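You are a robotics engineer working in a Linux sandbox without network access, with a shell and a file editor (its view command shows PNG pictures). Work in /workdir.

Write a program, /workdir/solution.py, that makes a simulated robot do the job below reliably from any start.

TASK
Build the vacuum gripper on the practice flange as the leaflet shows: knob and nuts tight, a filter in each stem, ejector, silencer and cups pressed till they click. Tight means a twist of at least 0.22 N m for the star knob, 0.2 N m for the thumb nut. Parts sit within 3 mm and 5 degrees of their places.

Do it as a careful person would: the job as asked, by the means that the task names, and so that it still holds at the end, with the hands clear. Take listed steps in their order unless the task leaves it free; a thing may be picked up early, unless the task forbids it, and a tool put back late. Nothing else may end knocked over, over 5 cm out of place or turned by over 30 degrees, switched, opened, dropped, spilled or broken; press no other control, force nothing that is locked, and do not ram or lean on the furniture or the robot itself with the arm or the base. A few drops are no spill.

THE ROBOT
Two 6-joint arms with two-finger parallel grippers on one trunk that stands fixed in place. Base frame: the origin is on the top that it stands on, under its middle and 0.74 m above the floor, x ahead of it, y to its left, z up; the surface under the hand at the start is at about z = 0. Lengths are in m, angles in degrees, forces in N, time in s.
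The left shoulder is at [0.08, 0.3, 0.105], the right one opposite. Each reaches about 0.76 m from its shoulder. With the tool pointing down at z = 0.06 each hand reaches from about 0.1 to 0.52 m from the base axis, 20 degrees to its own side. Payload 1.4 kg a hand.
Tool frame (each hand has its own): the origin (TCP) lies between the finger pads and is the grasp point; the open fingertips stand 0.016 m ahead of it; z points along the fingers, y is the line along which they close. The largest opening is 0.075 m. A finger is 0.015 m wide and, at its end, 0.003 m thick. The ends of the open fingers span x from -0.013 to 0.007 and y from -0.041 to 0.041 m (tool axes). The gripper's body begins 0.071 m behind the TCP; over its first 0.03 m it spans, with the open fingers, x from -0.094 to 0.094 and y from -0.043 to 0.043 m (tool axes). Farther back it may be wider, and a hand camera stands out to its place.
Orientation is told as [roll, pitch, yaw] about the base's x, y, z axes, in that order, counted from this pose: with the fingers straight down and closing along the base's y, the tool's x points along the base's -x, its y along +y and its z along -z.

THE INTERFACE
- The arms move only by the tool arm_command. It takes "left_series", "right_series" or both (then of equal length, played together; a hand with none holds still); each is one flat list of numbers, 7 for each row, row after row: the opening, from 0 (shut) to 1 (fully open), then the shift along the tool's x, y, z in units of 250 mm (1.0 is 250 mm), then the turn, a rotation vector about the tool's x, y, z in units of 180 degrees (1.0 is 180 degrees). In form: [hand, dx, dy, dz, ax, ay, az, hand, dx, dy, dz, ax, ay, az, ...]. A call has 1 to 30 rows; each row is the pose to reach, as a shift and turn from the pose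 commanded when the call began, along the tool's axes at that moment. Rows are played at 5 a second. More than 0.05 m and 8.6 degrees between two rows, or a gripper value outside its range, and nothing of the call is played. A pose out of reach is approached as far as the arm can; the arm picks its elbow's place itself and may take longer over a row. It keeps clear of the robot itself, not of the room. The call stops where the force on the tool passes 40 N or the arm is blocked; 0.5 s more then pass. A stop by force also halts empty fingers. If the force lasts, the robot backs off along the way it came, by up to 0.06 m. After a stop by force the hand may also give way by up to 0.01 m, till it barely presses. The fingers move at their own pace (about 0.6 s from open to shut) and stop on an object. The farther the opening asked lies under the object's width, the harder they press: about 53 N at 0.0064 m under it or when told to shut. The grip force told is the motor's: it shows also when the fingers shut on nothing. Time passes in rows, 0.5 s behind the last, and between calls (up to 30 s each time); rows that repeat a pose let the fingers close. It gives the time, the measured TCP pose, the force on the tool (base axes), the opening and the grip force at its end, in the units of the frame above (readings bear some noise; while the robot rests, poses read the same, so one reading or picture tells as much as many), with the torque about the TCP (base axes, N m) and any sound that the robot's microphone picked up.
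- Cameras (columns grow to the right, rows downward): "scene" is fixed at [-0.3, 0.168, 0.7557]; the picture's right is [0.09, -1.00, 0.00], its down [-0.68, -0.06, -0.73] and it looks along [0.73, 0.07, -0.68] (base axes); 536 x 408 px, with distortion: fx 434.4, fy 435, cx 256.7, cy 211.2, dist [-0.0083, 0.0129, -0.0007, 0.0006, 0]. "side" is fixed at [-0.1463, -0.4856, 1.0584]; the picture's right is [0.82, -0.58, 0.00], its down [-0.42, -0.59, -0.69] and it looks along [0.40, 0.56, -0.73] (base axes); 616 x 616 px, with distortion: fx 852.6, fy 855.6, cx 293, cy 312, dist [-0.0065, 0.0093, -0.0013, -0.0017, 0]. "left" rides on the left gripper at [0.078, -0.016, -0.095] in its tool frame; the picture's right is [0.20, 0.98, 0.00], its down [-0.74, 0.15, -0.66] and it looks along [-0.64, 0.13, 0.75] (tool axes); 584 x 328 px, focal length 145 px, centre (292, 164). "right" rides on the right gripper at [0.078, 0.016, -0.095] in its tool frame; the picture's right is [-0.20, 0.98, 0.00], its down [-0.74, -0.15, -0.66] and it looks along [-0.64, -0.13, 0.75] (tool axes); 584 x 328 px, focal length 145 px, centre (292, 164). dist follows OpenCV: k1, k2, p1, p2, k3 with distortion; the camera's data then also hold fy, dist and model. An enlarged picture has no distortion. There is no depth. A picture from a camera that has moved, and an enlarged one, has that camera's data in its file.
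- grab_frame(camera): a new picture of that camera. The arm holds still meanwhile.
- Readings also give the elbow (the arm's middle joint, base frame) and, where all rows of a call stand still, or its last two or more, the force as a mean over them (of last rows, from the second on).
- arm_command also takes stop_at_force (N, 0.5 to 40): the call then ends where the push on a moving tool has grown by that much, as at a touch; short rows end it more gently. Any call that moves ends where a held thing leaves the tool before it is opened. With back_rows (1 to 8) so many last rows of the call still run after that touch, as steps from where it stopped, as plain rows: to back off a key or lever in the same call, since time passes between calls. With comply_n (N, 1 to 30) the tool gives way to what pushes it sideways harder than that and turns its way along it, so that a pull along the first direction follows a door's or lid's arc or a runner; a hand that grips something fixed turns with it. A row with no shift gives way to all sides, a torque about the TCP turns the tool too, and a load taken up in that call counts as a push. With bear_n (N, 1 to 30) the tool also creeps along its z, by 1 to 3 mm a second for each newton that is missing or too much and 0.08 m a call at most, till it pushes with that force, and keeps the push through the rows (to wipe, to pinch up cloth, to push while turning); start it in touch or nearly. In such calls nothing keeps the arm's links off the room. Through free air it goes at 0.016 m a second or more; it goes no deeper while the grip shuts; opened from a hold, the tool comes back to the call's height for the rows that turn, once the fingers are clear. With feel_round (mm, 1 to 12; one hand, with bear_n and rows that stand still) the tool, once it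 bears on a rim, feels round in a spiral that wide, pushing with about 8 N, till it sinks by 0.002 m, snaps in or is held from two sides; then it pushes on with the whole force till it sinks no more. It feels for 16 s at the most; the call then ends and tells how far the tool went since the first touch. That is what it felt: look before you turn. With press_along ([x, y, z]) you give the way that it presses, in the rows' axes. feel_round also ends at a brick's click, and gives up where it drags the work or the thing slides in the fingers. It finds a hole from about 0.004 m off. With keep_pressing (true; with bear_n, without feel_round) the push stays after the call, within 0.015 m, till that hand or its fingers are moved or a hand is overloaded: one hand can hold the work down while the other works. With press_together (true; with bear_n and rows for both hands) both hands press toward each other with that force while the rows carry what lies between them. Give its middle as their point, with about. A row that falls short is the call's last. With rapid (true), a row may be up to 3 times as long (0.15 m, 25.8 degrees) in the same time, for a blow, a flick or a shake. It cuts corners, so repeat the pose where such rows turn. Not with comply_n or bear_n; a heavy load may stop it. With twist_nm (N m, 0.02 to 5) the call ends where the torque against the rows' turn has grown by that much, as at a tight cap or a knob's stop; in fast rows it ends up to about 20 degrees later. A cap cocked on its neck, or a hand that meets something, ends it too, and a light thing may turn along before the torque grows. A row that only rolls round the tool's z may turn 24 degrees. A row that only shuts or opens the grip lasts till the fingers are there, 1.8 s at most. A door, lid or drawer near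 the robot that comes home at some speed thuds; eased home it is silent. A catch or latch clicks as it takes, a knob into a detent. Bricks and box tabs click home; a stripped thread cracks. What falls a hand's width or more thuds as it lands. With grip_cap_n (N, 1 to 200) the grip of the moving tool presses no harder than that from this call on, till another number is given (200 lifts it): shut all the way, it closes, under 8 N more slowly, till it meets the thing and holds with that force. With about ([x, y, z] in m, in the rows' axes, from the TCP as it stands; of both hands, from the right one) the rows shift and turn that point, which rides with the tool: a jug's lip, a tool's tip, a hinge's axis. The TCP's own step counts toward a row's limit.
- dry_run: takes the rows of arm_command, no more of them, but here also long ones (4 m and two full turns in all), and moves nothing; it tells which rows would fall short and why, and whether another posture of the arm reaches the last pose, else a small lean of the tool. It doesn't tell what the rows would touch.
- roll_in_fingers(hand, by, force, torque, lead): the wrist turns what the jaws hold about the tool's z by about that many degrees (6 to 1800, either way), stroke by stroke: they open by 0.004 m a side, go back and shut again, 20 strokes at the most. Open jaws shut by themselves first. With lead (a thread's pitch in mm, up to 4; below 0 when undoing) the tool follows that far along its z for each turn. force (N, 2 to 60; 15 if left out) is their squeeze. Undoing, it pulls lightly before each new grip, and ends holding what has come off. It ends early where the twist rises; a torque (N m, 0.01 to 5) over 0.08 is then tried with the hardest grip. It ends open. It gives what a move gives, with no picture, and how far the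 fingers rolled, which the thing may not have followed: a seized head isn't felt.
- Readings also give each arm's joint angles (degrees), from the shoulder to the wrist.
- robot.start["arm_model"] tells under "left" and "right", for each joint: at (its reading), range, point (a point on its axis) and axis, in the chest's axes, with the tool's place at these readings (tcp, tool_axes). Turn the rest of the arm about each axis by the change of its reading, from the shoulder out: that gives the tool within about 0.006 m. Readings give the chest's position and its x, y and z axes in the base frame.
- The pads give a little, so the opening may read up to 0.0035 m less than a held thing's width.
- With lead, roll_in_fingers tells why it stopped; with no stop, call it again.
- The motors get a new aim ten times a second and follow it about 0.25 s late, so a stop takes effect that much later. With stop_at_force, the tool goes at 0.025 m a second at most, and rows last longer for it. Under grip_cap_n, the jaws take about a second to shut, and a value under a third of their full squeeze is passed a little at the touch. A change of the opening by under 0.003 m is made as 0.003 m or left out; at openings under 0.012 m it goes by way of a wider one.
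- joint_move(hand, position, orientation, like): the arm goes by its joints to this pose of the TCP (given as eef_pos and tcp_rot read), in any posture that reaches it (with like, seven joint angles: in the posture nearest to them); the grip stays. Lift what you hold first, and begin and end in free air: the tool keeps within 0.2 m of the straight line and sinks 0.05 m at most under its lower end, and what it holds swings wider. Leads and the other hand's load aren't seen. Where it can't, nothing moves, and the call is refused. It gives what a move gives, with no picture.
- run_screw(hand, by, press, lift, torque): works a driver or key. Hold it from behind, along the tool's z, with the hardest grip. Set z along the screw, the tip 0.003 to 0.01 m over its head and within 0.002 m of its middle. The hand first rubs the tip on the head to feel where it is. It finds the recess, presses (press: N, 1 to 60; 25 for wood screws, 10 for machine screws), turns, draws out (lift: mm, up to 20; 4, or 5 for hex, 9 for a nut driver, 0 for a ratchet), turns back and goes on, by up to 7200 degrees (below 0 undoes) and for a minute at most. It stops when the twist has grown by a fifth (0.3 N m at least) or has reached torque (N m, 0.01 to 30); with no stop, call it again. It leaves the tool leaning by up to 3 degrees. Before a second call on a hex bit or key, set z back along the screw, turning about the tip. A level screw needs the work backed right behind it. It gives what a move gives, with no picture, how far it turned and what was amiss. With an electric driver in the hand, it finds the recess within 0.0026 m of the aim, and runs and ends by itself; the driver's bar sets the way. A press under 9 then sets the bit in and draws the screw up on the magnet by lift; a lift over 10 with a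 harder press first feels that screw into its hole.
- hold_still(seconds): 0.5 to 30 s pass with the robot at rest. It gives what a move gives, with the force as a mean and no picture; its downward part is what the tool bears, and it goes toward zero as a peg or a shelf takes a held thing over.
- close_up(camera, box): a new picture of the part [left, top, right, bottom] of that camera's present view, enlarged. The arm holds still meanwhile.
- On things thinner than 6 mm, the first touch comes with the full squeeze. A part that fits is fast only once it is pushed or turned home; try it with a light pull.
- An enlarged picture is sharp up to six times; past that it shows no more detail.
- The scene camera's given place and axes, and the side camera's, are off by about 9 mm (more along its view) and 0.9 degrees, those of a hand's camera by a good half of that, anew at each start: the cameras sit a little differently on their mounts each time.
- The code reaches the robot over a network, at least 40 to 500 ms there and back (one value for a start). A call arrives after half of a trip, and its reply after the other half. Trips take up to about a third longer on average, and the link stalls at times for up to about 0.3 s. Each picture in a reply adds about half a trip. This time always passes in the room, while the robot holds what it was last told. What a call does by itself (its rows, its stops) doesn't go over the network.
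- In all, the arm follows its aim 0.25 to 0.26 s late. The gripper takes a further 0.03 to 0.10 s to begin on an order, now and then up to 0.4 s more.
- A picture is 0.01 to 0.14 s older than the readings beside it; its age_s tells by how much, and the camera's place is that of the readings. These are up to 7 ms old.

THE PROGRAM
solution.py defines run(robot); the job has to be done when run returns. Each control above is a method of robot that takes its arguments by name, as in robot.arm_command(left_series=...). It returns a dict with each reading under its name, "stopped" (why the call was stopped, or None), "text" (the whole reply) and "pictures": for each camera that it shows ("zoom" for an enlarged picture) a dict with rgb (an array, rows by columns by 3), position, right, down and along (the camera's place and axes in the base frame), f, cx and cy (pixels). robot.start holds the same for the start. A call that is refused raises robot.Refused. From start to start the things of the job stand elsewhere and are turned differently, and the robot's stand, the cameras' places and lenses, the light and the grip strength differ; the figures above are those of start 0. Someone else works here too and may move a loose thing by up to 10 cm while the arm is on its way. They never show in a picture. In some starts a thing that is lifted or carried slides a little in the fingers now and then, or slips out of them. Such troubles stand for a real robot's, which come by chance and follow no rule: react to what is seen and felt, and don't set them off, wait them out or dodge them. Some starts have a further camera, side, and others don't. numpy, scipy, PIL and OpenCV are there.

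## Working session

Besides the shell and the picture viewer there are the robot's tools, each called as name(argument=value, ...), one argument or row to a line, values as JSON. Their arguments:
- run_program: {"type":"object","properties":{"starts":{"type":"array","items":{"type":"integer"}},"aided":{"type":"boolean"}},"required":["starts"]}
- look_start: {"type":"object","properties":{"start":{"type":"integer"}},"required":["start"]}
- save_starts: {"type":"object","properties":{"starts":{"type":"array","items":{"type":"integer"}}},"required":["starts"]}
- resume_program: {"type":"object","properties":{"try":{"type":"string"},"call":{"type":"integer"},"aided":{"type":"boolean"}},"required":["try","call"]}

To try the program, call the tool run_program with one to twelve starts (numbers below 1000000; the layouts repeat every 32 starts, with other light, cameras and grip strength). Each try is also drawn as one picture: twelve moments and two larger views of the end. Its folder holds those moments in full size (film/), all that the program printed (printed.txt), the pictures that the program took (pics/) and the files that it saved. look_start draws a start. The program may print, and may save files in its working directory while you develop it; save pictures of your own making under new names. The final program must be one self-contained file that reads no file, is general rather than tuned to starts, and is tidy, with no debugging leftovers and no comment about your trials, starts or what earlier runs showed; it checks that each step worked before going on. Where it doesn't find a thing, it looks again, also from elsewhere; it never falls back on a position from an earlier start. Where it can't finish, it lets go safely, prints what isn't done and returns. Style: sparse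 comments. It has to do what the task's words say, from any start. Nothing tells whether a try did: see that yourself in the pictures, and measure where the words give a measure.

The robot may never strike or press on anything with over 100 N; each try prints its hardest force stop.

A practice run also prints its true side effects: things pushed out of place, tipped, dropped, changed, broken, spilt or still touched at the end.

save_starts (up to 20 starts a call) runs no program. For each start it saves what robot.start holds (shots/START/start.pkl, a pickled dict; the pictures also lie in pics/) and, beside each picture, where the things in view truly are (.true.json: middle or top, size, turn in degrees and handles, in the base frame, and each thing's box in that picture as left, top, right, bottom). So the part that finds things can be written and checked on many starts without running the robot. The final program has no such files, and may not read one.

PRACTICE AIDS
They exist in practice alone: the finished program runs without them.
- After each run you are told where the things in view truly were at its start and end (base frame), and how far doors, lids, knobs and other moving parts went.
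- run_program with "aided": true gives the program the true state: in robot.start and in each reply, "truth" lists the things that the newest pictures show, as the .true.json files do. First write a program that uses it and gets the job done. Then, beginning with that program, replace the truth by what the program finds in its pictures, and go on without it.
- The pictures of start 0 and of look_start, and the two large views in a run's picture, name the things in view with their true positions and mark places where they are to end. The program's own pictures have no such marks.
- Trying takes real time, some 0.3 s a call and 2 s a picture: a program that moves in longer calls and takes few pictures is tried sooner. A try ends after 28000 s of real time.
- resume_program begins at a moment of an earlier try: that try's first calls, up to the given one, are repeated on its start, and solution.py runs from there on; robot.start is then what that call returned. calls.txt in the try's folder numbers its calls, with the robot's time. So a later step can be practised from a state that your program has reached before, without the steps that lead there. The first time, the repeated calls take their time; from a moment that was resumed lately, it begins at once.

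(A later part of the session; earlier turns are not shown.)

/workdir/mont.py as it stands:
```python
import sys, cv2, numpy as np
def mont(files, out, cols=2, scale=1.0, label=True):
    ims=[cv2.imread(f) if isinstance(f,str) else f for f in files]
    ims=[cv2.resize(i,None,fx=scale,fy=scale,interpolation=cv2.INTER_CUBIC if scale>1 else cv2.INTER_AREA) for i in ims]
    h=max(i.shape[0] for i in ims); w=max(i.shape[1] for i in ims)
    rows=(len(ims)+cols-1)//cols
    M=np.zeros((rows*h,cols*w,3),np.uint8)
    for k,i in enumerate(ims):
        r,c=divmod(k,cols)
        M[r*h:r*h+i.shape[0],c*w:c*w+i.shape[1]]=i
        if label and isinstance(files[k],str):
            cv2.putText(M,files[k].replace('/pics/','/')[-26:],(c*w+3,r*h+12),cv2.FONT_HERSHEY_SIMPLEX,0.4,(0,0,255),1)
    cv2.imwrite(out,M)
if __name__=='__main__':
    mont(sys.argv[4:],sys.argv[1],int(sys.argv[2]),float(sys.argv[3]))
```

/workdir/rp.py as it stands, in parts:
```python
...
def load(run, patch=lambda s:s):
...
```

```bash
cd /workdir && sed -n 630,660p runs/041_start64/notes.txt | cut -c1-200; echo; sed -n 108,140p runs/041_start76/notes.txt | cut -c1-200;  echo; sed -n 405,424p runs/041_start76/notes.txt | cut -c1-200; echo; sed -n 340,385p runs/041_start84/notes.txt | cut -c1-200
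```

```text
[902 1558]    look left flan98/54 tray100/28 stem80/15 ejec61/113 cup100/196 knob88/44 nut93/60 fram99/109 keep75/58 keep84/44 x2 4 
[902 1558] inspect cup 1.00 [-0.2  0.1 -0.1] [ -0.2  -0.2 150.1]
[902 1558] ===== cup 19 real 1688 cpu 80
[902 1558] chose cup [298.9 322.9  -0.3] [-0.  -0.2 19.8] cost 0.15 tilt 16 stroke 0
[902 1558] route [(0, 5), (5, 7)] cost 10 worst 0.29
[904 1562]    look left flan93/149 tray95/22 stem76/30 cup100/189 nut85/28 fram97/78 keep46/82 x2 2 
[906 1563]    look left flan85/62 cup98/200 x2 4 
[909 1570] take cup [ 1.09  0.32 -0.04] [ 0.4  0.5 -0.4]
[910 1572] took cup 0.0355 [ 3.6 -0.  27.6] [-175.9  -15.6  165.1]
[913 1576]    loosened cup 0.42 -> 0.55
[913 1576]    look left flan92/170 ejec42/26 cup42/121 knob84/38 fram93/97 keep70/17 x2 5 
[913 1576] lifted [ 2.7 -0.2 28.5] [-175.3  -17.1  165. ] [ 0.6  0.3 -1.1]
[913 1576] route [(0, 2), (2, 7)] cost 7 worst 0.22
[914 1579] HEARD thud stopped in row 8 (left hand): the held thing left the tool; the commanded pose is now the measured one
[914 1579] TROUBLE the arm stopped (stopped in row 8 (left hand): the held thing left the tool; the commanded pose is now the measured one)
[917 1583] route [(0, 7)] cost 4 worst 0.00
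[919 1584]    look left flan91/251 tray100/64 stem66/18 stem69/13 stem86/69 filt100/33 sile68/89 ejec67/121 cup95/72 cup96/210 cup96/192 knob78/106 nut87/129 nut90/121 fram93/247 keep81/202 keep90/127
[919 1584]    candidate cup [430. 362.   0.] [0. 0. 0.] 0.87
[920 1584]    look left cup0/147 x2 0 UNSOUND
[921 1584]    look side flan91/257 tray99/170 stem73/15 stem40/20 stem91/12 stem46/69 filt100/36 sile67/31 ejec67/91 cup100/17 cup100/77 cup100/196 knob58/96 nut100/130 fram97/258 keep89/148 keep81/11
[921 1584]    candidate cup [427. 359.   0.] [0. 0. 0.] 0.87
[922 1584]    look side cup0/199 x2 0 UNSOUND
[923 1584]    look scene tray95/169 stem68/16 stem66/42 filt78/33 ejec75/52 cup100/26 cup100/209 nut96/127 fram86/107 keep92/124 keep93/15 x2 0 
[923 1584] route [(0, 1), (1, 7)] cost 8 worst 0.00
[925 1590]    look left flan77/86 tray97/143 stem46/30 stem45/31 stem75/16 stem68/70 filt100/36 sile76/59 ejec72/101 cup100/162 cup99/196 cup99/105 knob71/88 nut92/125 nut79/98 fram86/243 keep86/143 k
[925 1590]    candidate cup [439. 368.   0.] [0. 0. 0.] 0.78
[926 1590]    look left cup1/187 x2 0 UNSOUND
[927 1590]    look side flan95/24 tray100/129 stem47/19 cup100/27 fram96/79 keep84/38 keep81/65 x2 1 
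[927 1590]    candidate cup [430. 362.   0.] [0. 0. 0.] 0.85
[928 1590]    look side cup7/199 x2 0 UNSOUND
[929 1590]    look scene flan76/52 tray95/141 stem75/16 cup99/210 cup70/20 nut85/96 fram95/64 keep94/73 x2 0 

[97 134] took filter 0.0105 [ 6.5  0.  32.8] [164.6   4.7 -73.4]
[100 137]    look left flan89/38 tray52/17 stem87/130 stem90/62 filt96/51 x2 6 
[100 137] lifted [ 6.6 -0.2 32. ] [164.9   5.2 -73.5] [-0.2 -0.6 -0.1]
[100 137] route [(0, 9), (9, 7)] cost 12 worst 0.24
[102 140]    look left tray94/39 filt82/51 sile100/48 ejec97/121 x2 4 
[103 144]   at [ 0.7 -1.8  2. ] [   0.5   -0.5 -107.5] [-0.7  0.   4.7]
[107 147]    loosened filter 0.65 -> 0.65
[107 147]    look left filt64/68 x2 3 
[107 147] chose frame [508.2 440.5   0. ] [   0.1   -0.  -130.9] cost 0.32 tilt 16 stroke 0
[107 147] route [(0, 1), (1, 7)] cost 18 worst 0.14
[109 153]    look left fram94/500 keep98/189 x2 3 
[111 154]    look left fram93/494 keep99/107 x2 2 
[112 156] take frame [ 0.52 -0.54 -1.03] [ 0.7 -0.5  0.1]
[113 157] took frame 0.0479 [ 1.9 -0.  19.9] [180.  16.   0.]
[115 160] STOP None stopped in row 3 (left hand): the held thing left the tool; the commanded pose is now the measured one
[115 160] TROUBLE the arm stopped (stopped in row 3 (left hand): the held thing left the tool; the commanded pose is now the measured one)
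[118 164] route [(0, 7)] cost 8 worst 0.00
[120 171]    look left flan85/500 tray100/76 stem61/181 stem66/180 stem66/186 stem89/55 filt100/37 filt100/20 cup100/86 keep88/249 keep93/94 x2 2 
[120 171]    candidate frame [500.6 438.3   0. ] [ 0.   0.  52.5] 0.62
[121 171]    look left fram82/500 x2 9 
[121 171] found frame left [507.1 442.9   0. ] [   0.    -0.1 -130.9]
[121 171] chose frame [507.1 442.9   0. ] [   0.    -0.1 -130.9] cost 0.36 tilt 22 stroke 0
[121 171] route [(0, 7)] cost 8 worst 0.00
[123 174]    loosened frame 0.69 -> 0.84
[123 174]    look left keep96/165 fram84/500 x2 8 
[125 175]    look left keep96/106 fram94/492 x2 33 
[127 179] take frame [ 0.4   0.53 -0.03] [1.1 0.  0.4]
[128 181] took frame 0.0479 [ 2.3  0.  20.2] [180.   21.8   0. ]
[131 183]    look left keep98/150 fram94/416 x2 7 
[131 183] lifted [ 3.7  0.2 18.4] [179.7  22.5   0.1] [-0.4  0.2 -3.3]
[131 183] route [(0, 1), (1, 7)] cost 8 worst 0.29
[133 186]    look left flan100/52 keep86/249 keep97/39 fram91/500 x2 4 
[136 190]    look side flan95/145 stem83/43 cup100/85 fram98/302 x2 5 

[610 1063]    look left flan92/178 stem78/98 stem88/51 cup100/14 nut72/140 keep88/112 fram98/139 x2 2 
[610 1063] inspect nut 0.72 [ 0.1  0.  -0.1] [   0.1    0.5 -135.9]
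[610 1063] ===== silencer 10 real 1214 cpu 63
[610 1063] chose silencer [286.2   3.9  13.8] [  -0.3   -0.  -130.3] cost 0.15 tilt 16 stroke 0
[610 1063] route [(0, 7)] cost 14 worst 0.25
[612 1067]    look left tray100/87 filt64/37 filt100/19 filt97/37 sile100/85 ejec98/126 x2 12 
[615 1072]    look left tray100/23 filt91/23 sile95/87 ejec94/35 x2 7 
[616 1073] take silencer [0.22 1.38 0.05] [-0.4 -0.4  1.2]
[617 1074] took silencer 0.0167 [ 5.5  0.  28.5] [ 164.2   -3.4 -101.8]
[619 1077] STOP None stopped in row 4 (left hand): the held thing left the tool; the commanded pose is now the measured one
[619 1077] TROUBLE the arm stopped (stopped in row 4 (left hand): the held thing left the tool; the commanded pose is now the measured one)
[622 1080] chose silencer [286.5   3.5  14. ] [  -0.3    0.  -130.2] cost 0.20 tilt 22 stroke 0
[622 1080] route [(0, 7)] cost 2 worst 0.00
[624 1082]    look left tray94/86 filt63/41 filt94/19 filt92/39 ejec100/120 sile3/88 x2 6 
[625 1082]    loosened tray 0.73 -> 0.73
[625 1082]    look left tray72/22 filt85/28 ejec97/38 sile3/88 x2 1 
[626 1082]    look left flan84/38 tray95/163 stem70/77 filt82/68 filt100/39 filt100/40 filt100/39 ejec96/127 cup100/66 keep85/64 fram100/32 x2 8 
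[626 1082] TROUBLE the silencer was not where it had been
[629 1086] chose silencer [286.7   3.4  14. ] [  -0.4    0.  -130.2] cost 0.23 tilt 10 stroke 0
[629 1086] route [(0, 7)] cost 3 worst 0.00

[476 861]    look left fram95/20 stem89/37 stem90/54 nut90/116 keep95/90 x2 1 
[479 870] stroke 16 128 False 0.12 [] [-1.2 -0.5 -0.2] 0.0241 [-86.9  -0.1  28.1] [   0.3    0.5 -107.1]
[482 874]    look left fram95/21 stem88/35 stem92/51 nut81/116 keep93/91 x2 1 
[485 878] STOP None stopped in row 3 (left hand): the torque grew by the amount asked; the commanded pose is now the measured one
[495 889] tight [0.12 0.17 0.16 0.23 0.25 0.3  0.29 0.35 0.43 0.51]
[499 893]    look left stem79/97 stem83/56 nut88/122 keep92/112 x2 2 
[499 893] inspect nut 0.89 [ 0.1 -0.1 -0.1] [   0.3    0.5 -107.1]
[499 893] ===== nut 9 real 891 cpu 44
[499 893] chose nut [153.8 170.3  -0. ] [-0. -0.  0.] cost 0.82 tilt 10 stroke 200
[499 893] route [(0, 7)] cost 11 worst 0.29
[501 897]    look left cup100/29 nut98/132 cup95/68 x2 1 
[504 902]    look left nut83/138 x2 0 
[507 909] take nut [-0.1   0.9  -0.36] [0.  0.2 0.1]
[508 910] took nut 0.0248 [ 2.   0.  21.2] [-175.9   -9.1  155.5]
[510 914] STOP None stopped in row 4 (left hand): the held thing left the tool; the commanded pose is now the measured one
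[510 914] TROUBLE the arm stopped (stopped in row 4 (left hand): the held thing left the tool; the commanded pose is now the measured one)
[513 918] route [(0, 7)] cost 8 worst 0.00
[515 921]    look left flan91/244 fram96/371 knob78/108 tray98/67 stem98/98 stem73/96 stem71/82 stem41/41 filt100/39 filt100/37 nut92/117 keep92/149 keep91/162 x2 0 
[516 921]    look side flan80/157 fram97/282 cup100/162 cup100/163 knob98/55 tray100/66 stem86/96 stem46/96 filt100/36 filt100/37 keep82/164 x2 0 
[516 921]    candidate nut [112. 209.   0.] [0. 0. 0.] 0.67
[517 921]    look side nut74/131 x2 1 
[517 921] found nut side [111.1 207.9  -0. ] [ 0. -0. -0.]
[517 921] chose nut [111.1 207.9  -0. ] [ 0. -0. -0.] cost 2.12 tilt 6 stroke 70
[517 921] route [(0, 7)] cost 9 worst 0.25
[519 926]    loosened nut 0.76 -> 0.77
[519 926]    look left nut75/131 x2 24 
[522 931]    loosened nut 0.67 -> 0.68
[522 931]    look left nut66/130 x2 9 
[524 936] take nut [ 0.89 -0.3   0.33] [0.2 0.3 0.8]
[525 937] took nut 0.0248 [-2.  -0.  20.2] [178.3   5.8 163.9]
[528 940]    loosened nut 0.70 -> 0.76
[528 940]    look left nut70/117 x2 3 
[528 940] lifted [-3.1 -0.  21.8] [178.4   5.5 163.9] [ 0.5 -0.2 -1.1]
[528 940] route [(0, 7)] cost 14 worst 0.06
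[530 944]    loosened nut 0.68 -> 0.70
[530 944]    look left flan95/222 fram91/309 cup100/168 cup100/176 knob71/85 stem60/46 stem95/86 stem85/102 nut95/115 keep91/92 keep80/136 nut68/116 x2 4 
[533 949]    loosened nut 0.61 -> 0.61
[533 949]    look left flan99/106 fram99/123 cup97/40 knob67/31 stem100/24 stem79/54 keep88/75 nut61/113 x2 4 
[536 956]    loosened nut 0.58 -> 0.59
[536 956]    look left flan99/118 fram99/127 cup95/40 knob58/43 stem92/27 stem80/51 keep80/78 nut58/113 x2 6 
[538 963]   at [-0.3  0.1 17.6] [  -0.    -0.1 -126.8] [-0.1  0.5 -0.5]
[539 965]   at [0.1 0.  2.1] [  -0.2    0.1 -126.7] [-0.1  0.4 -0.1]
[540 966]   at [0.  0.8 0.7] [  -0.3    0.1 -126.8] [ 0.5 -0.2  0.3]
[542 970] stroke 0 70 False 0.02 [] [-0.2  0.6 -1.5] 0.0245 [87.  0. 28.] [   0.     0.  -126.7]
[545 974]    loosened nut 0.14 -> 0.53
[545 974]    look left flan97/67 fram96/120 cup88/25 stem67/65 keep78/73 nut14/132 x2 5 
```

```bash
cd /workdir && cat > calls2.py <<'EOF'
import pickle, sys, numpy as np
np.set_printoptions(precision=1, suppress=True, linewidth=220)
run,a,b=sys.argv[1],int(sys.argv[2]),int(sys.argv[3])
for n,nm,arg,r in pickle.load(open(f'/workdir/runs/{run}/log.pkl','rb')):
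    if a<=n<=b:
        h='right' if 'right_series' in arg else 'left'
        s=np.array(arg.get(h+'_series',[])).reshape(-1,7)
        t=[(x['name'],np.round(np.array(x['centre'])*1e3),x.get('tilt')) for x in (r.get('truth') or []) if len(sys.argv)>4 and sys.argv[4] in x['name']] if nm!='arm_command' else ''
        print(n,r.get('clock'),nm,len(s) or '',s[-1,0] if len(s) else '',{k:v for k,v in arg.items() if 'series' not in k},np.array(r.get(h+'_eef_pos',[]))*1e3,'w',r.get(h+'_gripper_width'),'gf',r.get(h+'_gripper_force'),r.get(h+'_wrist_force'),r.get('heard') or '',(r['stopped'] or '')[:60],t)
EOF
python3 calls2.py 041_start64 905 918; echo;  python3 calls2.py 041_start76 108 120; echo; python3 calls2.py 041_start76 614 623; echo; python3 calls2.py 041_start84 503 514
```

```text
905 1563.1 arm_command 3 0.773333 {} [296.8 325.1  62.6] w 0.0579 gf 0.1 [0.2, 0.3, -0.1]   
906 None close_up   {'camera': 'left', 'box': [217, 93, 362, 174]} [] w None gf None None   []
907 1564.8 arm_command 4 0.773333 {} [296.5 324.1  35.5] w 0.0579 gf 0.1 [1.6, 0.4, 1.2]   
908 1567.6 arm_command 11 0.773333 {} [296.3 324.2  36.4] w 0.0579 gf 0.2 [0.1, -0.4, 0.0]   
909 1570.5 arm_command 11 0.773333 {} [297.2 325.   37.2] w 0.0579 gf 0.1 [0.4, 0.5, -0.4]   
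910 1572.5 arm_command 1 0.0 {'grip_cap_n': 15} [297.3 326.   37.2] w 0.0355 gf 8.8 [-1.2, -0.2, 0.5]   
911 1574.1 arm_command 5 0.0 {} [296.5 326.3  53.5] w 0.0347 gf 11.2 [0.7, -0.7, 0.2]   
912 1575.5 arm_command 4 0.0 {} [297.  326.5  83.7] w 0.0347 gf 11.5 [0.6, 0.3, -1.1]   
913 None close_up   {'camera': 'left', 'box': [207, 114, 366, 204]} [] w None gf None None   []
914 1578.8 arm_command 8 0.0 {} [352.2 231.5 174.6] w 0.0186 gf 0.1 [0.4, 0.6, 0.6] thud stopped in row 8 (left hand): the held thing left the tool;  
915 1579.8 arm_command 2 0.0 {} [352.6 232.4 174.7] w 0.0 gf 41.2 [-0.2, -0.1, -1.0]   
916 1581.0 arm_command 1 0.773333 {} [352.2 231.9 174.6] w 0.058 gf 0.0 [-0.1, -0.1, 0.3]   
917 1582.7 arm_command 5 0.773333 {} [353.7 232.3 213.9] w 0.058 gf 0.1 [-0.6, -0.1, -0.9]   
918 1584.1 arm_command 4 1.0 {} [417.5 279.9 146.9] w 0.075 gf 0.0 [1.6, -0.4, 0.9]   

108 153.2 arm_command 21 0.906667 {} [505.4 440.9  75.4] w 0.068 gf 0.0 [-2.4, -1.4, -0.3]   
109 None close_up   {'camera': 'left', 'box': [110, 0, 508, 224]} [] w None gf None None   []
110 154.5 arm_command 3 0.906667 {} [506.9 442.3  54.6] w 0.068 gf 0.1 [0.2, -0.4, 0.4]   
111 None close_up   {'camera': 'left', 'box': [172, 58, 441, 210]} [] w None gf None None   []
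112 155.9 arm_command 3 0.906667 {} [505.7 443.8  27.2] w 0.068 gf 0.0 [0.7, -0.5, 0.1]   
113 157.3 arm_command 1 0.0 {'grip_cap_n': 200} [505.4 443.5  26.4] w 0.0479 gf 54.1 [-1.5, -0.8, 0.3]   
114 158.9 arm_command 5 0.0 {} [502.4 441.7  38.1] w 0.0479 gf 53.6 [0.3, -0.6, -2.6]   
115 160.2 arm_command 3 0.0 {} [503.4 440.5  73.6] w 0.0 gf 41.6 [-0.3, -1.1, -1.3]  stopped in row 3 (left hand): the held thing left the tool;  
116 161.1 arm_command 2 0.0 {} [503.4 440.8  73.5] w 0.0 gf 41.4 [0.3, 0.0, 0.5]   
117 162.3 arm_command 1 0.906667 {} [503.5 440.7  73.5] w 0.0683 gf 0.0 [0.1, 0.0, 0.2]   
118 163.9 arm_command 5 0.906667 {} [503.2 440.2 115.1] w 0.0683 gf 0.0 [-0.6, 0.5, -1.0]   
119 170.7 arm_command 8 1.0 {} [412.3 280.8 142.5] w 0.0751 gf 0.0 [2.2, -0.3, 0.9]   
120 None grab_frame   {'camera': 'left'} [] w None gf None None   []

614 1071.5 arm_command 11 0.44 {} [280.5  -8.3  76.9] w 0.0333 gf 0.1 [0.1, 0.1, 0.1]   
615 None close_up   {'camera': 'left', 'box': [245, 98, 343, 153]} [] w None gf None None   []
616 1073.0 arm_command 4 0.44 {} [278.1  -8.8  49.8] w 0.0333 gf 0.1 [-0.4, -0.4, 1.2]   
617 1074.0 arm_command 1 0.0 {'grip_cap_n': 200} [278.1  -8.4  49.3] w 0.0167 gf 53.7 [-0.8, 1.6, 0.7]   
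618 1075.6 arm_command 5 0.0 {} [279.7  -7.3  65.3] w 0.0167 gf 53.5 [0.7, -0.3, 0.1]   
619 1077.0 arm_command 4 0.0 {} [281.5  -6.9  96.8] w 0.0 gf 39.8 [0.9, -0.6, -0.4]  stopped in row 4 (left hand): the held thing left the tool;  
620 1078.0 arm_command 2 0.0 {} [281.   -7.2  96.5] w 0.0 gf 40.0 [-0.1, -0.2, -0.1]   
621 1078.9 arm_command 1 0.44 {} [280.9  -7.3  96.6] w 0.033 gf 0.0 [-0.8, 0.6, 0.0]   
622 1080.5 arm_command 5 0.44 {} [280.   -4.7 135.1] w 0.033 gf 0.0 [0.0, 1.2, 0.4]   
623 1081.9 arm_command 3 0.44 {} [278.6  -6.5  97.1] w 0.033 gf 0.0 [1.0, -0.7, -0.2]   

503 901.7 arm_command 11 0.493333 {} [154.9 176.7  50.3] w 0.0371 gf 0.2 [-0.5, 0.6, 1.1]   
504 None close_up   {'camera': 'left', 'box': [236, 90, 353, 155]} [] w None gf None None   []
505 903.6 arm_command 4 0.493333 {} [153.  180.2  23.3] w 0.0371 gf 0.1 [0.4, -0.7, 0.2]   
506 906.5 arm_command 11 0.493333 {} [153.6 179.8  24.9] w 0.0371 gf 0.0 [-0.3, -0.4, 0.4]   
507 909.4 arm_command 11 0.493333 {} [151.9 180.3  24.2] w 0.0371 gf 0.1 [0.0, 0.2, 0.1]   
508 910.5 arm_command 1 0.0 {'grip_cap_n': 200} [151.8 180.3  24.1] w 0.0248 gf 53.6 [-0.7, -0.2, -0.5]   
509 912.3 arm_command 5 0.0 {} [152.4 180.1  39.7] w 0.0248 gf 53.1 [-0.7, 0.4, -0.9]   
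510 914.1 arm_command 4 0.0 {} [152.9 180.6  70.4] w 0.0 gf 39.5 [0.0, -0.9, 0.2]  stopped in row 4 (left hand): the held thing left the tool;  
511 915.2 arm_command 2 0.0 {} [152.9 180.6  70.4] w 0.0 gf 39.6 [-0.3, -0.1, 0.6]   
512 916.5 arm_command 1 0.493333 {} [152.9 180.6  70.4] w 0.0371 gf 0.0 [-0.1, 0.5, 0.3]   
513 918.2 arm_command 5 0.493333 {} [152.4 184.3 110.2] w 0.0371 gf 0.0 [0.7, 0.4, 0.2]   
514 921.0 arm_command 10 1.0 {} [405.1 284.1 138.2] w 0.0751 gf 0.0 [-0.2, 0.2, 0.0]   
```

```bash
cd /workdir && rm -f v/*.png && ls runs/041_start76/fits | sed -n '/^062[3-7]/p' | tr '\n' ' '; ls runs/041_start76/film; python3 mont.py v/a.png 2 0.8 runs/041_start76/fits/0624_0.jpg runs/041_start76/fits/0626_0.jpg runs/041_start64/fits/0920_0.jpg runs/041_start64/fits/0926_0.jpg runs/041_start84/fits/0504_0.jpg runs/041_start84/fits/0522_1.jpg runs/041_start84/fits/0528_1.jpg runs/041_start84/fits/0545_1.jpg || ls runs/041_start84/fits | sed -n '/^05[0-4]/p' | tr '\n' ' '
```

```text
0624_0.jpg 0625_0.jpg 0626_0.jpg 00_0s.png
01_36s.png
02_74s.png
03_130s.png
04_190s.png
05_267s.png
06_376s.png
07_524s.png
08_684s.png
09_850s.png
10_997s.png
11_1110s.png
0501_0.jpg 0504_0.jpg 0515_0.jpg 0516_0.jpg 0517_0.jpg 0519_0.jpg 0522_0.jpg 0528_0.jpg 0530_0.jpg 0533_0.jpg 0536_0.jpg 0545_0.jpg [ WARN:0@0.033] global loadsave.cpp:275 findDecoder imread_('runs/041_start84/fits/0522_1.jpg'): can't open/read file: check file path/integrity
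[ WARN:0@0.033] global loadsave.cpp:275 findDecoder imread_('runs/041_start84/fits/0528_1.jpg'): can't open/read file: check file path/integrity
[ WARN:0@0.033] global loadsave.cpp:275 findDecoder imread_('runs/041_start84/fits/0545_1.jpg'): can't open/read file: check file path/integrity
Traceback (most recent call last):
  File "/workdir/mont.py", line 15, in <module>
    mont(sys.argv[4:],sys.argv[1],int(sys.argv[2]),float(sys.argv[3]))
    ~~~~^^^^^^^^^^^^^^^^^^^^^^^^^^^^^^^^^^^^^^^^^^^^^^^^^^^^^^^^^^^^^^
  File "/workdir/mont.py", line 4, in mont
    ims=[cv2.resize(i,None,fx=scale,fy=scale,interpolation=cv2.INTER_CUBIC if scale>1 else cv2.INTER_AREA) for i in ims]
         ~~~~~~~~~~^^^^^^^^^^^^^^^^^^^^^^^^^^^^^^^^^^^^^^^^^^^^^^^^^^^^^^^^^^^^^^^^^^^^^^^^^^^^^^^^^^^^^^^
cv2.error: OpenCV(4.12.0) /io/opencv/modules/imgproc/src/resize.cpp:4208: error: (-215:Assertion failed) !ssize.empty() in function 'resize'
```

```bash
cd /workdir && rm -f v/*.png && python3 mont.py v/a.png 2 0.8 runs/041_start76/fits/0624_0.jpg runs/041_start76/fits/0626_0.jpg runs/041_start64/fits/0920_0.jpg runs/041_start64/fits/0926_0.jpg runs/041_start84/fits/0504_0.jpg runs/041_start84/fits/0522_0.jpg runs/041_start84/fits/0528_0.jpg runs/041_start84/fits/0545_0.jpg
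```

```text
(no output)
```

View /workdir/v/a.png

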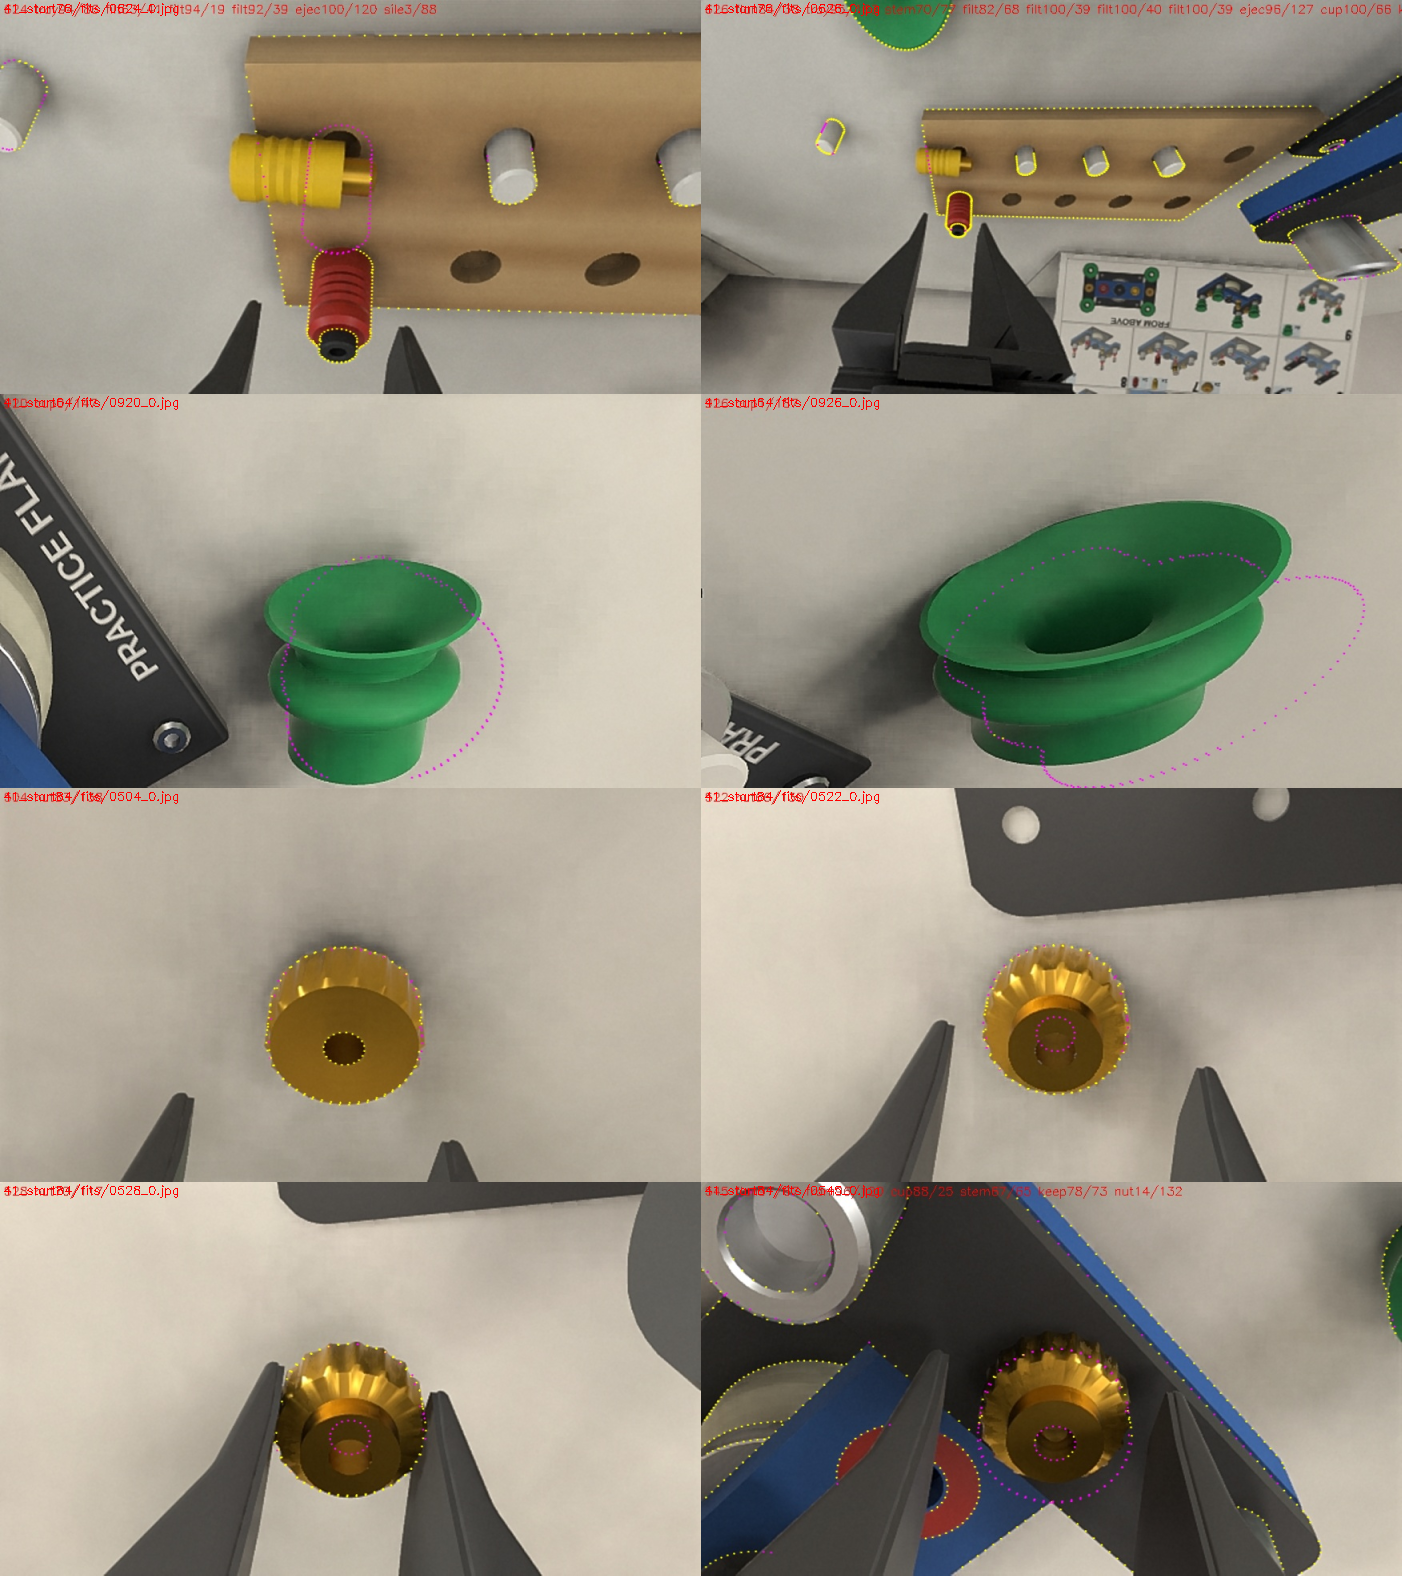

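```bash
cd /workdir && for s in 88 94 89; do echo == $s; grep -v "candidate\|route\|   look\|stroke\|  at \|press\|take \|took\|lifted\|loosened\|drawn" runs/041_start$s/notes.txt | cut -c1-170 | awk '/===== knob/{exit} {print}'; done; grep "chose cup\|TROUBLE" runs/041_start89/notes.txt | head -5; ls runs/041_start88/pics | head -20
```

```text
== 88
[11 12] leaflet left 0.72 [  8. 284.   0.] [0. 0. 8.]
[12 12] found frame left [593.5 503.3   0. ] [  -0.    -0.  -158.5]
[13 12] found keeper left [785.1 367.7  10.6] [ -0.2  -0.2 152.2]
[14 12] found keeper left [720.2 402.2  11.2] [ -0.1  -0.2 151.9]
[15 12] found cup left [456.8 143.2  -0. ] [-0. -0.  0.]
[17 12] found cup side [304.3 106.2   0. ] [-0. -0.  0.]
[18 12] found cup side [362.2 190.4  -0. ] [ 0. -0. -0.]
[19 12] found cup side [228.5  55.8  -0. ] [-0. -0.  0.]
[23 12] found nut side [222.9 132.2   0. ] [-0.  0. -0.]
[24 12] found nut side [239.6 192.3   0. ] [0. 0. 0.]
[27 12] found knob scene [244.4 311.4   0. ] [-0. -0.  0.]
[30 25] found tray left [369.4 -18.4   0. ] [  -0.1   -0.  -136.2]
[30 25] ===== frame 0 real 43 cpu 6
[30 25] drag [717.8 402.7  11.4] [ -0.2  -0.2 151.8] -> [598.8 376.3   0. ] [ 0.   0.  92.5] [ 0.  47.5 60. ]
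[54 75] found keeper left [599.2 266.1   1.2] [  0.1  -0.1 136.7]
[54 75] set aside cup [454.6 143.7  -0. ] [-0. -0.  0.] -> [336.5 360.2   0. ] [ 0.   0.  12.3] 0.15
[97 152] inspect frame 0.92 [-0.1  0.3  0.7] [ 0.2  0.  -0. ]
== 94
[11 10] leaflet left 0.56 [-56. 280.   0.] [0. 0. 4.]
[12 10] found frame left [538.5 514.2  -0. ] [  -0.     0.  -114.7]
[13 10] found keeper left [773.4 482.2  11.1] [ -0.   -0.3 124. ]
[14 10] found keeper left [811.1 421.3  12.8] [  0.1  -0.5 123.8]
[15 10] leaflet side 0.83 [-60. 288.   0.] [0. 0. 0.]
[16 10] found tray side [362.2   0.4  -0. ] [  -0.    -0.  -144.9]
[17 10] found cup side [183.8 -10.7   0. ] [-0.  0. -0.]
[18 10] found cup side [236.6 102.4   0. ] [-0.  0. -0.]
[19 10] found cup side [305.2 162.5   0. ] [-0.  0. -0.]
[20 10] found cup side [388.7 197.1   0. ] [-0. -0.  0.]
[22 10] found knob scene [406.9 314.8   0. ] [0. 0. 0.]
[23 10] found nut scene [203.5 291.4   0. ] [ 0. -0. -0.]
[24 10] found nut scene [274.4 286.5   0. ] [ 0. -0. -0.]
[24 10] ===== frame 0 real 37 cpu 6
[24 10] drag [773.3 481.3  12.2] [ -0.1  -0.1 124. ] -> [643.8 414.9   0. ] [  0.    0.  114.2] [  0.   59.5 -60. ]
[46 51] found keeper left [634.7 418.9   1.4] [  0.2   0.3 120.5]
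[46 51] set aside keeper [634.7 418.9   1.4] [  0.2   0.3 120.5] -> [384.6 530.1  -0. ] [  0.    0.  125.3] 0.96
[89 116] inspect frame 0.92 [-0.1  0.3  0.3] [ 0.   0.2 -0. ]
== 89
[9 8] leaflet left 0.71 [ 28. 284.   0.] [0. 0. 2.]
[10 8] found frame left [512.6 491.5   0. ] [   0.     0.  -113.2]
[11 8] found keeper left [723.7 373.3  11.7] [ -0.2  -0.1 162.3]
[14 8] found keeper side [787.9 360.7  13. ] [  0.2   0.5 163.4]
[15 8] found cup side [180.2  70.3  -0.1] [-0.  0. -0.]
[16 8] found cup side [256.   98.2  -0. ] [-0.  0. -0.]
[17 8] found cup side [316.9 144.1  -0. ] [-0.  0. -0.]
[18 8] found cup side [180.2  71.2   0.1] [-0.  0. -0.]
[19 8] found knob side [298.6 238.8   0. ] [0. 0. 0.]
[20 8] found nut side [192.7 192.3   0. ] [-0.  0. -0.]
[21 8] found nut side [ 90.5 162.    0. ] [0. 0. 0.]
[23 8] found tray scene [338.2 -14.7  -0. ] [  -0.    -0.  -121.6]
[23 8] ===== frame 0 real 35 cpu 5
[23 8] drag [719.9 380.5  12.1] [ -0.   -0.1 164. ] -> [647.7 343.9   0. ] [  0.    0.  106.7] [ 0. 46. 60.]
[42 47] found keeper left [629. 363.   1.] [ -0.2   0.2 141.6]
[42 47] set aside keeper [629. 363.   1.] [ -0.2   0.2 141.6] -> [365.1 510.8  -0. ] [  0.    0.  124.6] 0.48
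[58 67] drag [788.3 360.2  12.7] [  0.2   0.1 163.6] -> [638.  314.6   0. ] [ 0.   0.  95.5] [  0.   59.5 -60. ]
[81 102] found keeper left [634.1 308.2   1.6] [ 0.   0.1 89.7]
[81 102] set aside keeper [634.1 308.2   1.6] [ 0.   0.1 89.7] -> [281.7 340.2   0. ] [  0.    0.  100.3] 0.62
[123 161] inspect frame 0.94 [ 0.2 -0.1  0.5] [ 0.3  0.  -0.1]
[743 1247] chose cup [315.1 141.8   0. ] [-0.1 -0.   0. ] cost 0.25 tilt 28 stroke 0
[773 1292] chose cup [254.3  96.1   0. ] [-0. -0.  0.] cost 0.15 tilt 16 stroke 0
[805 1345] TROUBLE no cup can be brought to its place
[808 1361] TROUBLE no cup can be brought to its place
[811 1376] TROUBLE no cup can be brought to its place
000_left.json
000_left.png
000_right.json
000_right.png
000_scene.json
000_scene.png
000_side.json
000_side.png
001_zoom.json
001_zoom.png
002_zoom.json
002_zoom.png
003_zoom.json
003_zoom.png
008_zoom.json
008_zoom.png
010_zoom.json
010_zoom.png
013_left.json
013_left.png
```

```bash
cd /workdir && rm -f v/*.png && ls runs/041_start88/fits | head -60 | tr '\n' ' '; cat top.py; cat lay.py | head -30
```

```text
0001_0.jpg 0002_0.jpg 0003_0.jpg 0007_0.jpg 0009_0.jpg 0011_0.jpg 0012_0.jpg 0013_0.jpg 0014_0.jpg 0015_0.jpg 0016_0.jpg 0017_0.jpg 0018_0.jpg 0019_0.jpg 0020_0.jpg 0021_0.jpg 0022_0.jpg 0023_0.jpg 0024_0.jpg 0025_0.jpg 0026_0.jpg 0027_0.jpg 0029_0.jpg 0030_0.jpg 0032_0.jpg 0036_0.jpg 0053_0.jpg 0054_0.jpg 0056_0.jpg 0058_0.jpg 0063_0.jpg 0065_0.jpg 0070_0.jpg 0072_0.jpg 0074_0.jpg 0079_0.jpg 0081_0.jpg 0084_0.jpg 0085_0.jpg 0086_0.jpg 0089_0.jpg 0097_0.jpg 0099_0.jpg 0102_0.jpg 0109_0.jpg 0111_0.jpg 0113_0.jpg 0120_0.jpg 0126_0.jpg 0144_0.jpg 0150_0.jpg 0168_0.jpg 0174_0.jpg 0190_0.jpg 0192_0.jpg 0195_0.jpg 0200_0.jpg 0202_0.jpg 0205_0.jpg 0208_0.jpg """top view of the layouts in the flange's frame"""
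import sys; sys.argv=sys.argv[:1]+sys.argv[1:]
import sim; from sim import *
def top(S,size=500,objs=None):
    im=np.full((size*3//4,size,3),235,np.uint8); back=inv(S.flange.T); k=size/1.2
    def px(P): Q=apply(back,P); return np.c_[size/2+Q[:,0]*k, size*0.3-Q[:,1]*k]
    for o in sorted(objs or S.objs,key=lambda o:o.T[2,3]):
        for s in o.shape.solids:
            cv2.fillConvexPoly(im,cv2.convexHull((px(apply(o.T,s.outline[0]))*16).astype(np.int32)),COL[s.cue][::-1],cv2.LINE_AA,4)
    for h in SIDE:
        c=px(foot(h)[None])[0]
        for r in (0.045,0.6,0.7): cv2.circle(im,tuple(int(v) for v in c),int(r*k),(200,0,200),1)
    c=px(np.zeros((1,3)))[0]; cv2.circle(im,tuple(int(v) for v in c),int(0.05*k),(0,0,0),1)
    return im
if __name__=='__main__':
    ims=[]
    for n in map(int,sys.argv[1:]):
        im=top(Sim(n,True)); cv2.putText(im,str(n),(5,20),0,0.7,(0,0,0),2); ims.append(im)
    while len(ims)%4: ims.append(ims[0]*0)
    cv2.imwrite('/workdir/v/top.png',np.vstack([np.hstack(ims[i:i+4]) for i in range(0,len(ims),4)]))
import json, glob, pickle, numpy as np
import cv2
M=np.full((4*420,8*300,3),255,np.uint8)
names=set()
for s in range(32):
    th={}
    for f in glob.glob(f'shots/{s}/pics/*.true.json'):
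        for t in json.load(open(f))['things']:
            th[(t['name'],tuple(t['centre']))]=t
            names.add((t['name'],tuple(t['size']),tuple(t.get('foot_top_z',()))))
    st=pickle.load(open(f'shots/{s}/start.pkl','rb'))
    fr=[t for t in th.values() if t['name']=='gripper frame']
    kp=[t for t in th.values() if t['name']=='keeper plate']
    sm=[t for t in th.values() if t['name']=='cup stem']
    kn=[t for t in th.values() if t['name']=='star knob']
    print(s,list(st['pictures']),'L',st['left_eef_pos'],'R',st['right_eef_pos'],'fr',[(t['centre'][:2],t['yaw']) for t in fr],'kp',[(t['centre'][:2],t['yaw']) for t in kp],'stem',sm[0]['centre'][:2],sm[0]['yaw'],'kn',[t['centre'][:2] for t in kn])
    r,c=divmod(s,8)
    def px(p): return (int(c*300+150-p[1]*220),int(r*420+330-p[0]*220))
    for t in th.values():
        col={'gripper frame':(255,0,0),'keeper plate':(0,0,0),'cup stem':(128,128,128),'filter':(200,200,0),'star knob':(0,0,0),'suction cup':(0,160,0)}.get(t['name'],(0,0,255))
        a=np.radians(t['yaw']);R=np.array([[np.cos(a),-np.sin(a)],[np.sin(a),np.cos(a)]])
        pts=[px(np.array(t['centre'][:2])+R@np.array([i*t['size'][0]/2,j*t['size'][1]/2])) for i,j in((1,1),(1,-1),(-1,-1),(-1,1))]
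        cv2.polylines(M,[np.array(pts)],True,col,1)
    for y in(0.3,-0.3):
        cv2.circle(M,px((0.06,y)),5,(0,0,255),-1)
    cv2.circle(M,px((0.0,0)),5,(0,0,0),-1)
    cv2.putText(M,str(s),(c*300+5,r*420+20),0,0.7,(0,0,0),2)
    cv2.rectangle(M,(c*300,r*420),(c*300+300,r*420+420),(200,200,200))
cv2.imwrite('v/a.png',M)
for n in sorted(names): print(n)
```

```bash
cd /workdir && rm -f v/*.png && python3 mont.py v/a.png 2 0.85 runs/041_start88/fits/0013_0.jpg runs/041_start88/fits/0032_0.jpg runs/041_start88/fits/0036_0.jpg runs/041_start88/fits/0053_0.jpg runs/041_start94/fits/0014_0.jpg runs/041_start94/fits/0045_0.jpg; grep "drawn" runs/041_start88/notes.txt
```

```text
[40 54]   drawn [684.23 342.3    4.17] [685.98 341.33   4.87] [ 0.9 -0.1  0.3]
[41 55]   drawn [671.88 326.57   0.5 ] [674.9  330.26   4.54] [1.6 0.8 0.7]
[42 57]   drawn [659.16 311.14   0.5 ] [665.66 316.86   4.6 ] [1.3 0.  1. ]
[43 59]   drawn [646.05 296.03   0.5 ] [655.62 305.09   4.46] [1.  1.  0.6]
[44 60]   drawn [632.57 281.26   0.5 ] [643.47 290.23   4.6 ] [1.5 1.2 1.7]
[45 62]   drawn [618.71 266.84   0.5 ] [628.23 273.47   4.38] [0.5 1.6 1.3]
[46 63]   drawn [604.47 252.8    0.5 ] [616.43 259.62   4.41] [0.9 0.2 1.8]
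[47 65]   drawn [589.85 239.15   0.5 ] [600.93 245.22   4.67] [1.1 0.5 1.4]
[48 67]   drawn [574.86 225.91   0.5 ] [588.01 233.51   4.69] [1.9 1.3 2. ]
[49 68]   drawn [555.07 228.76   0.5 ] [565.3  228.15   4.45] [1.  0.1 1.7]
```

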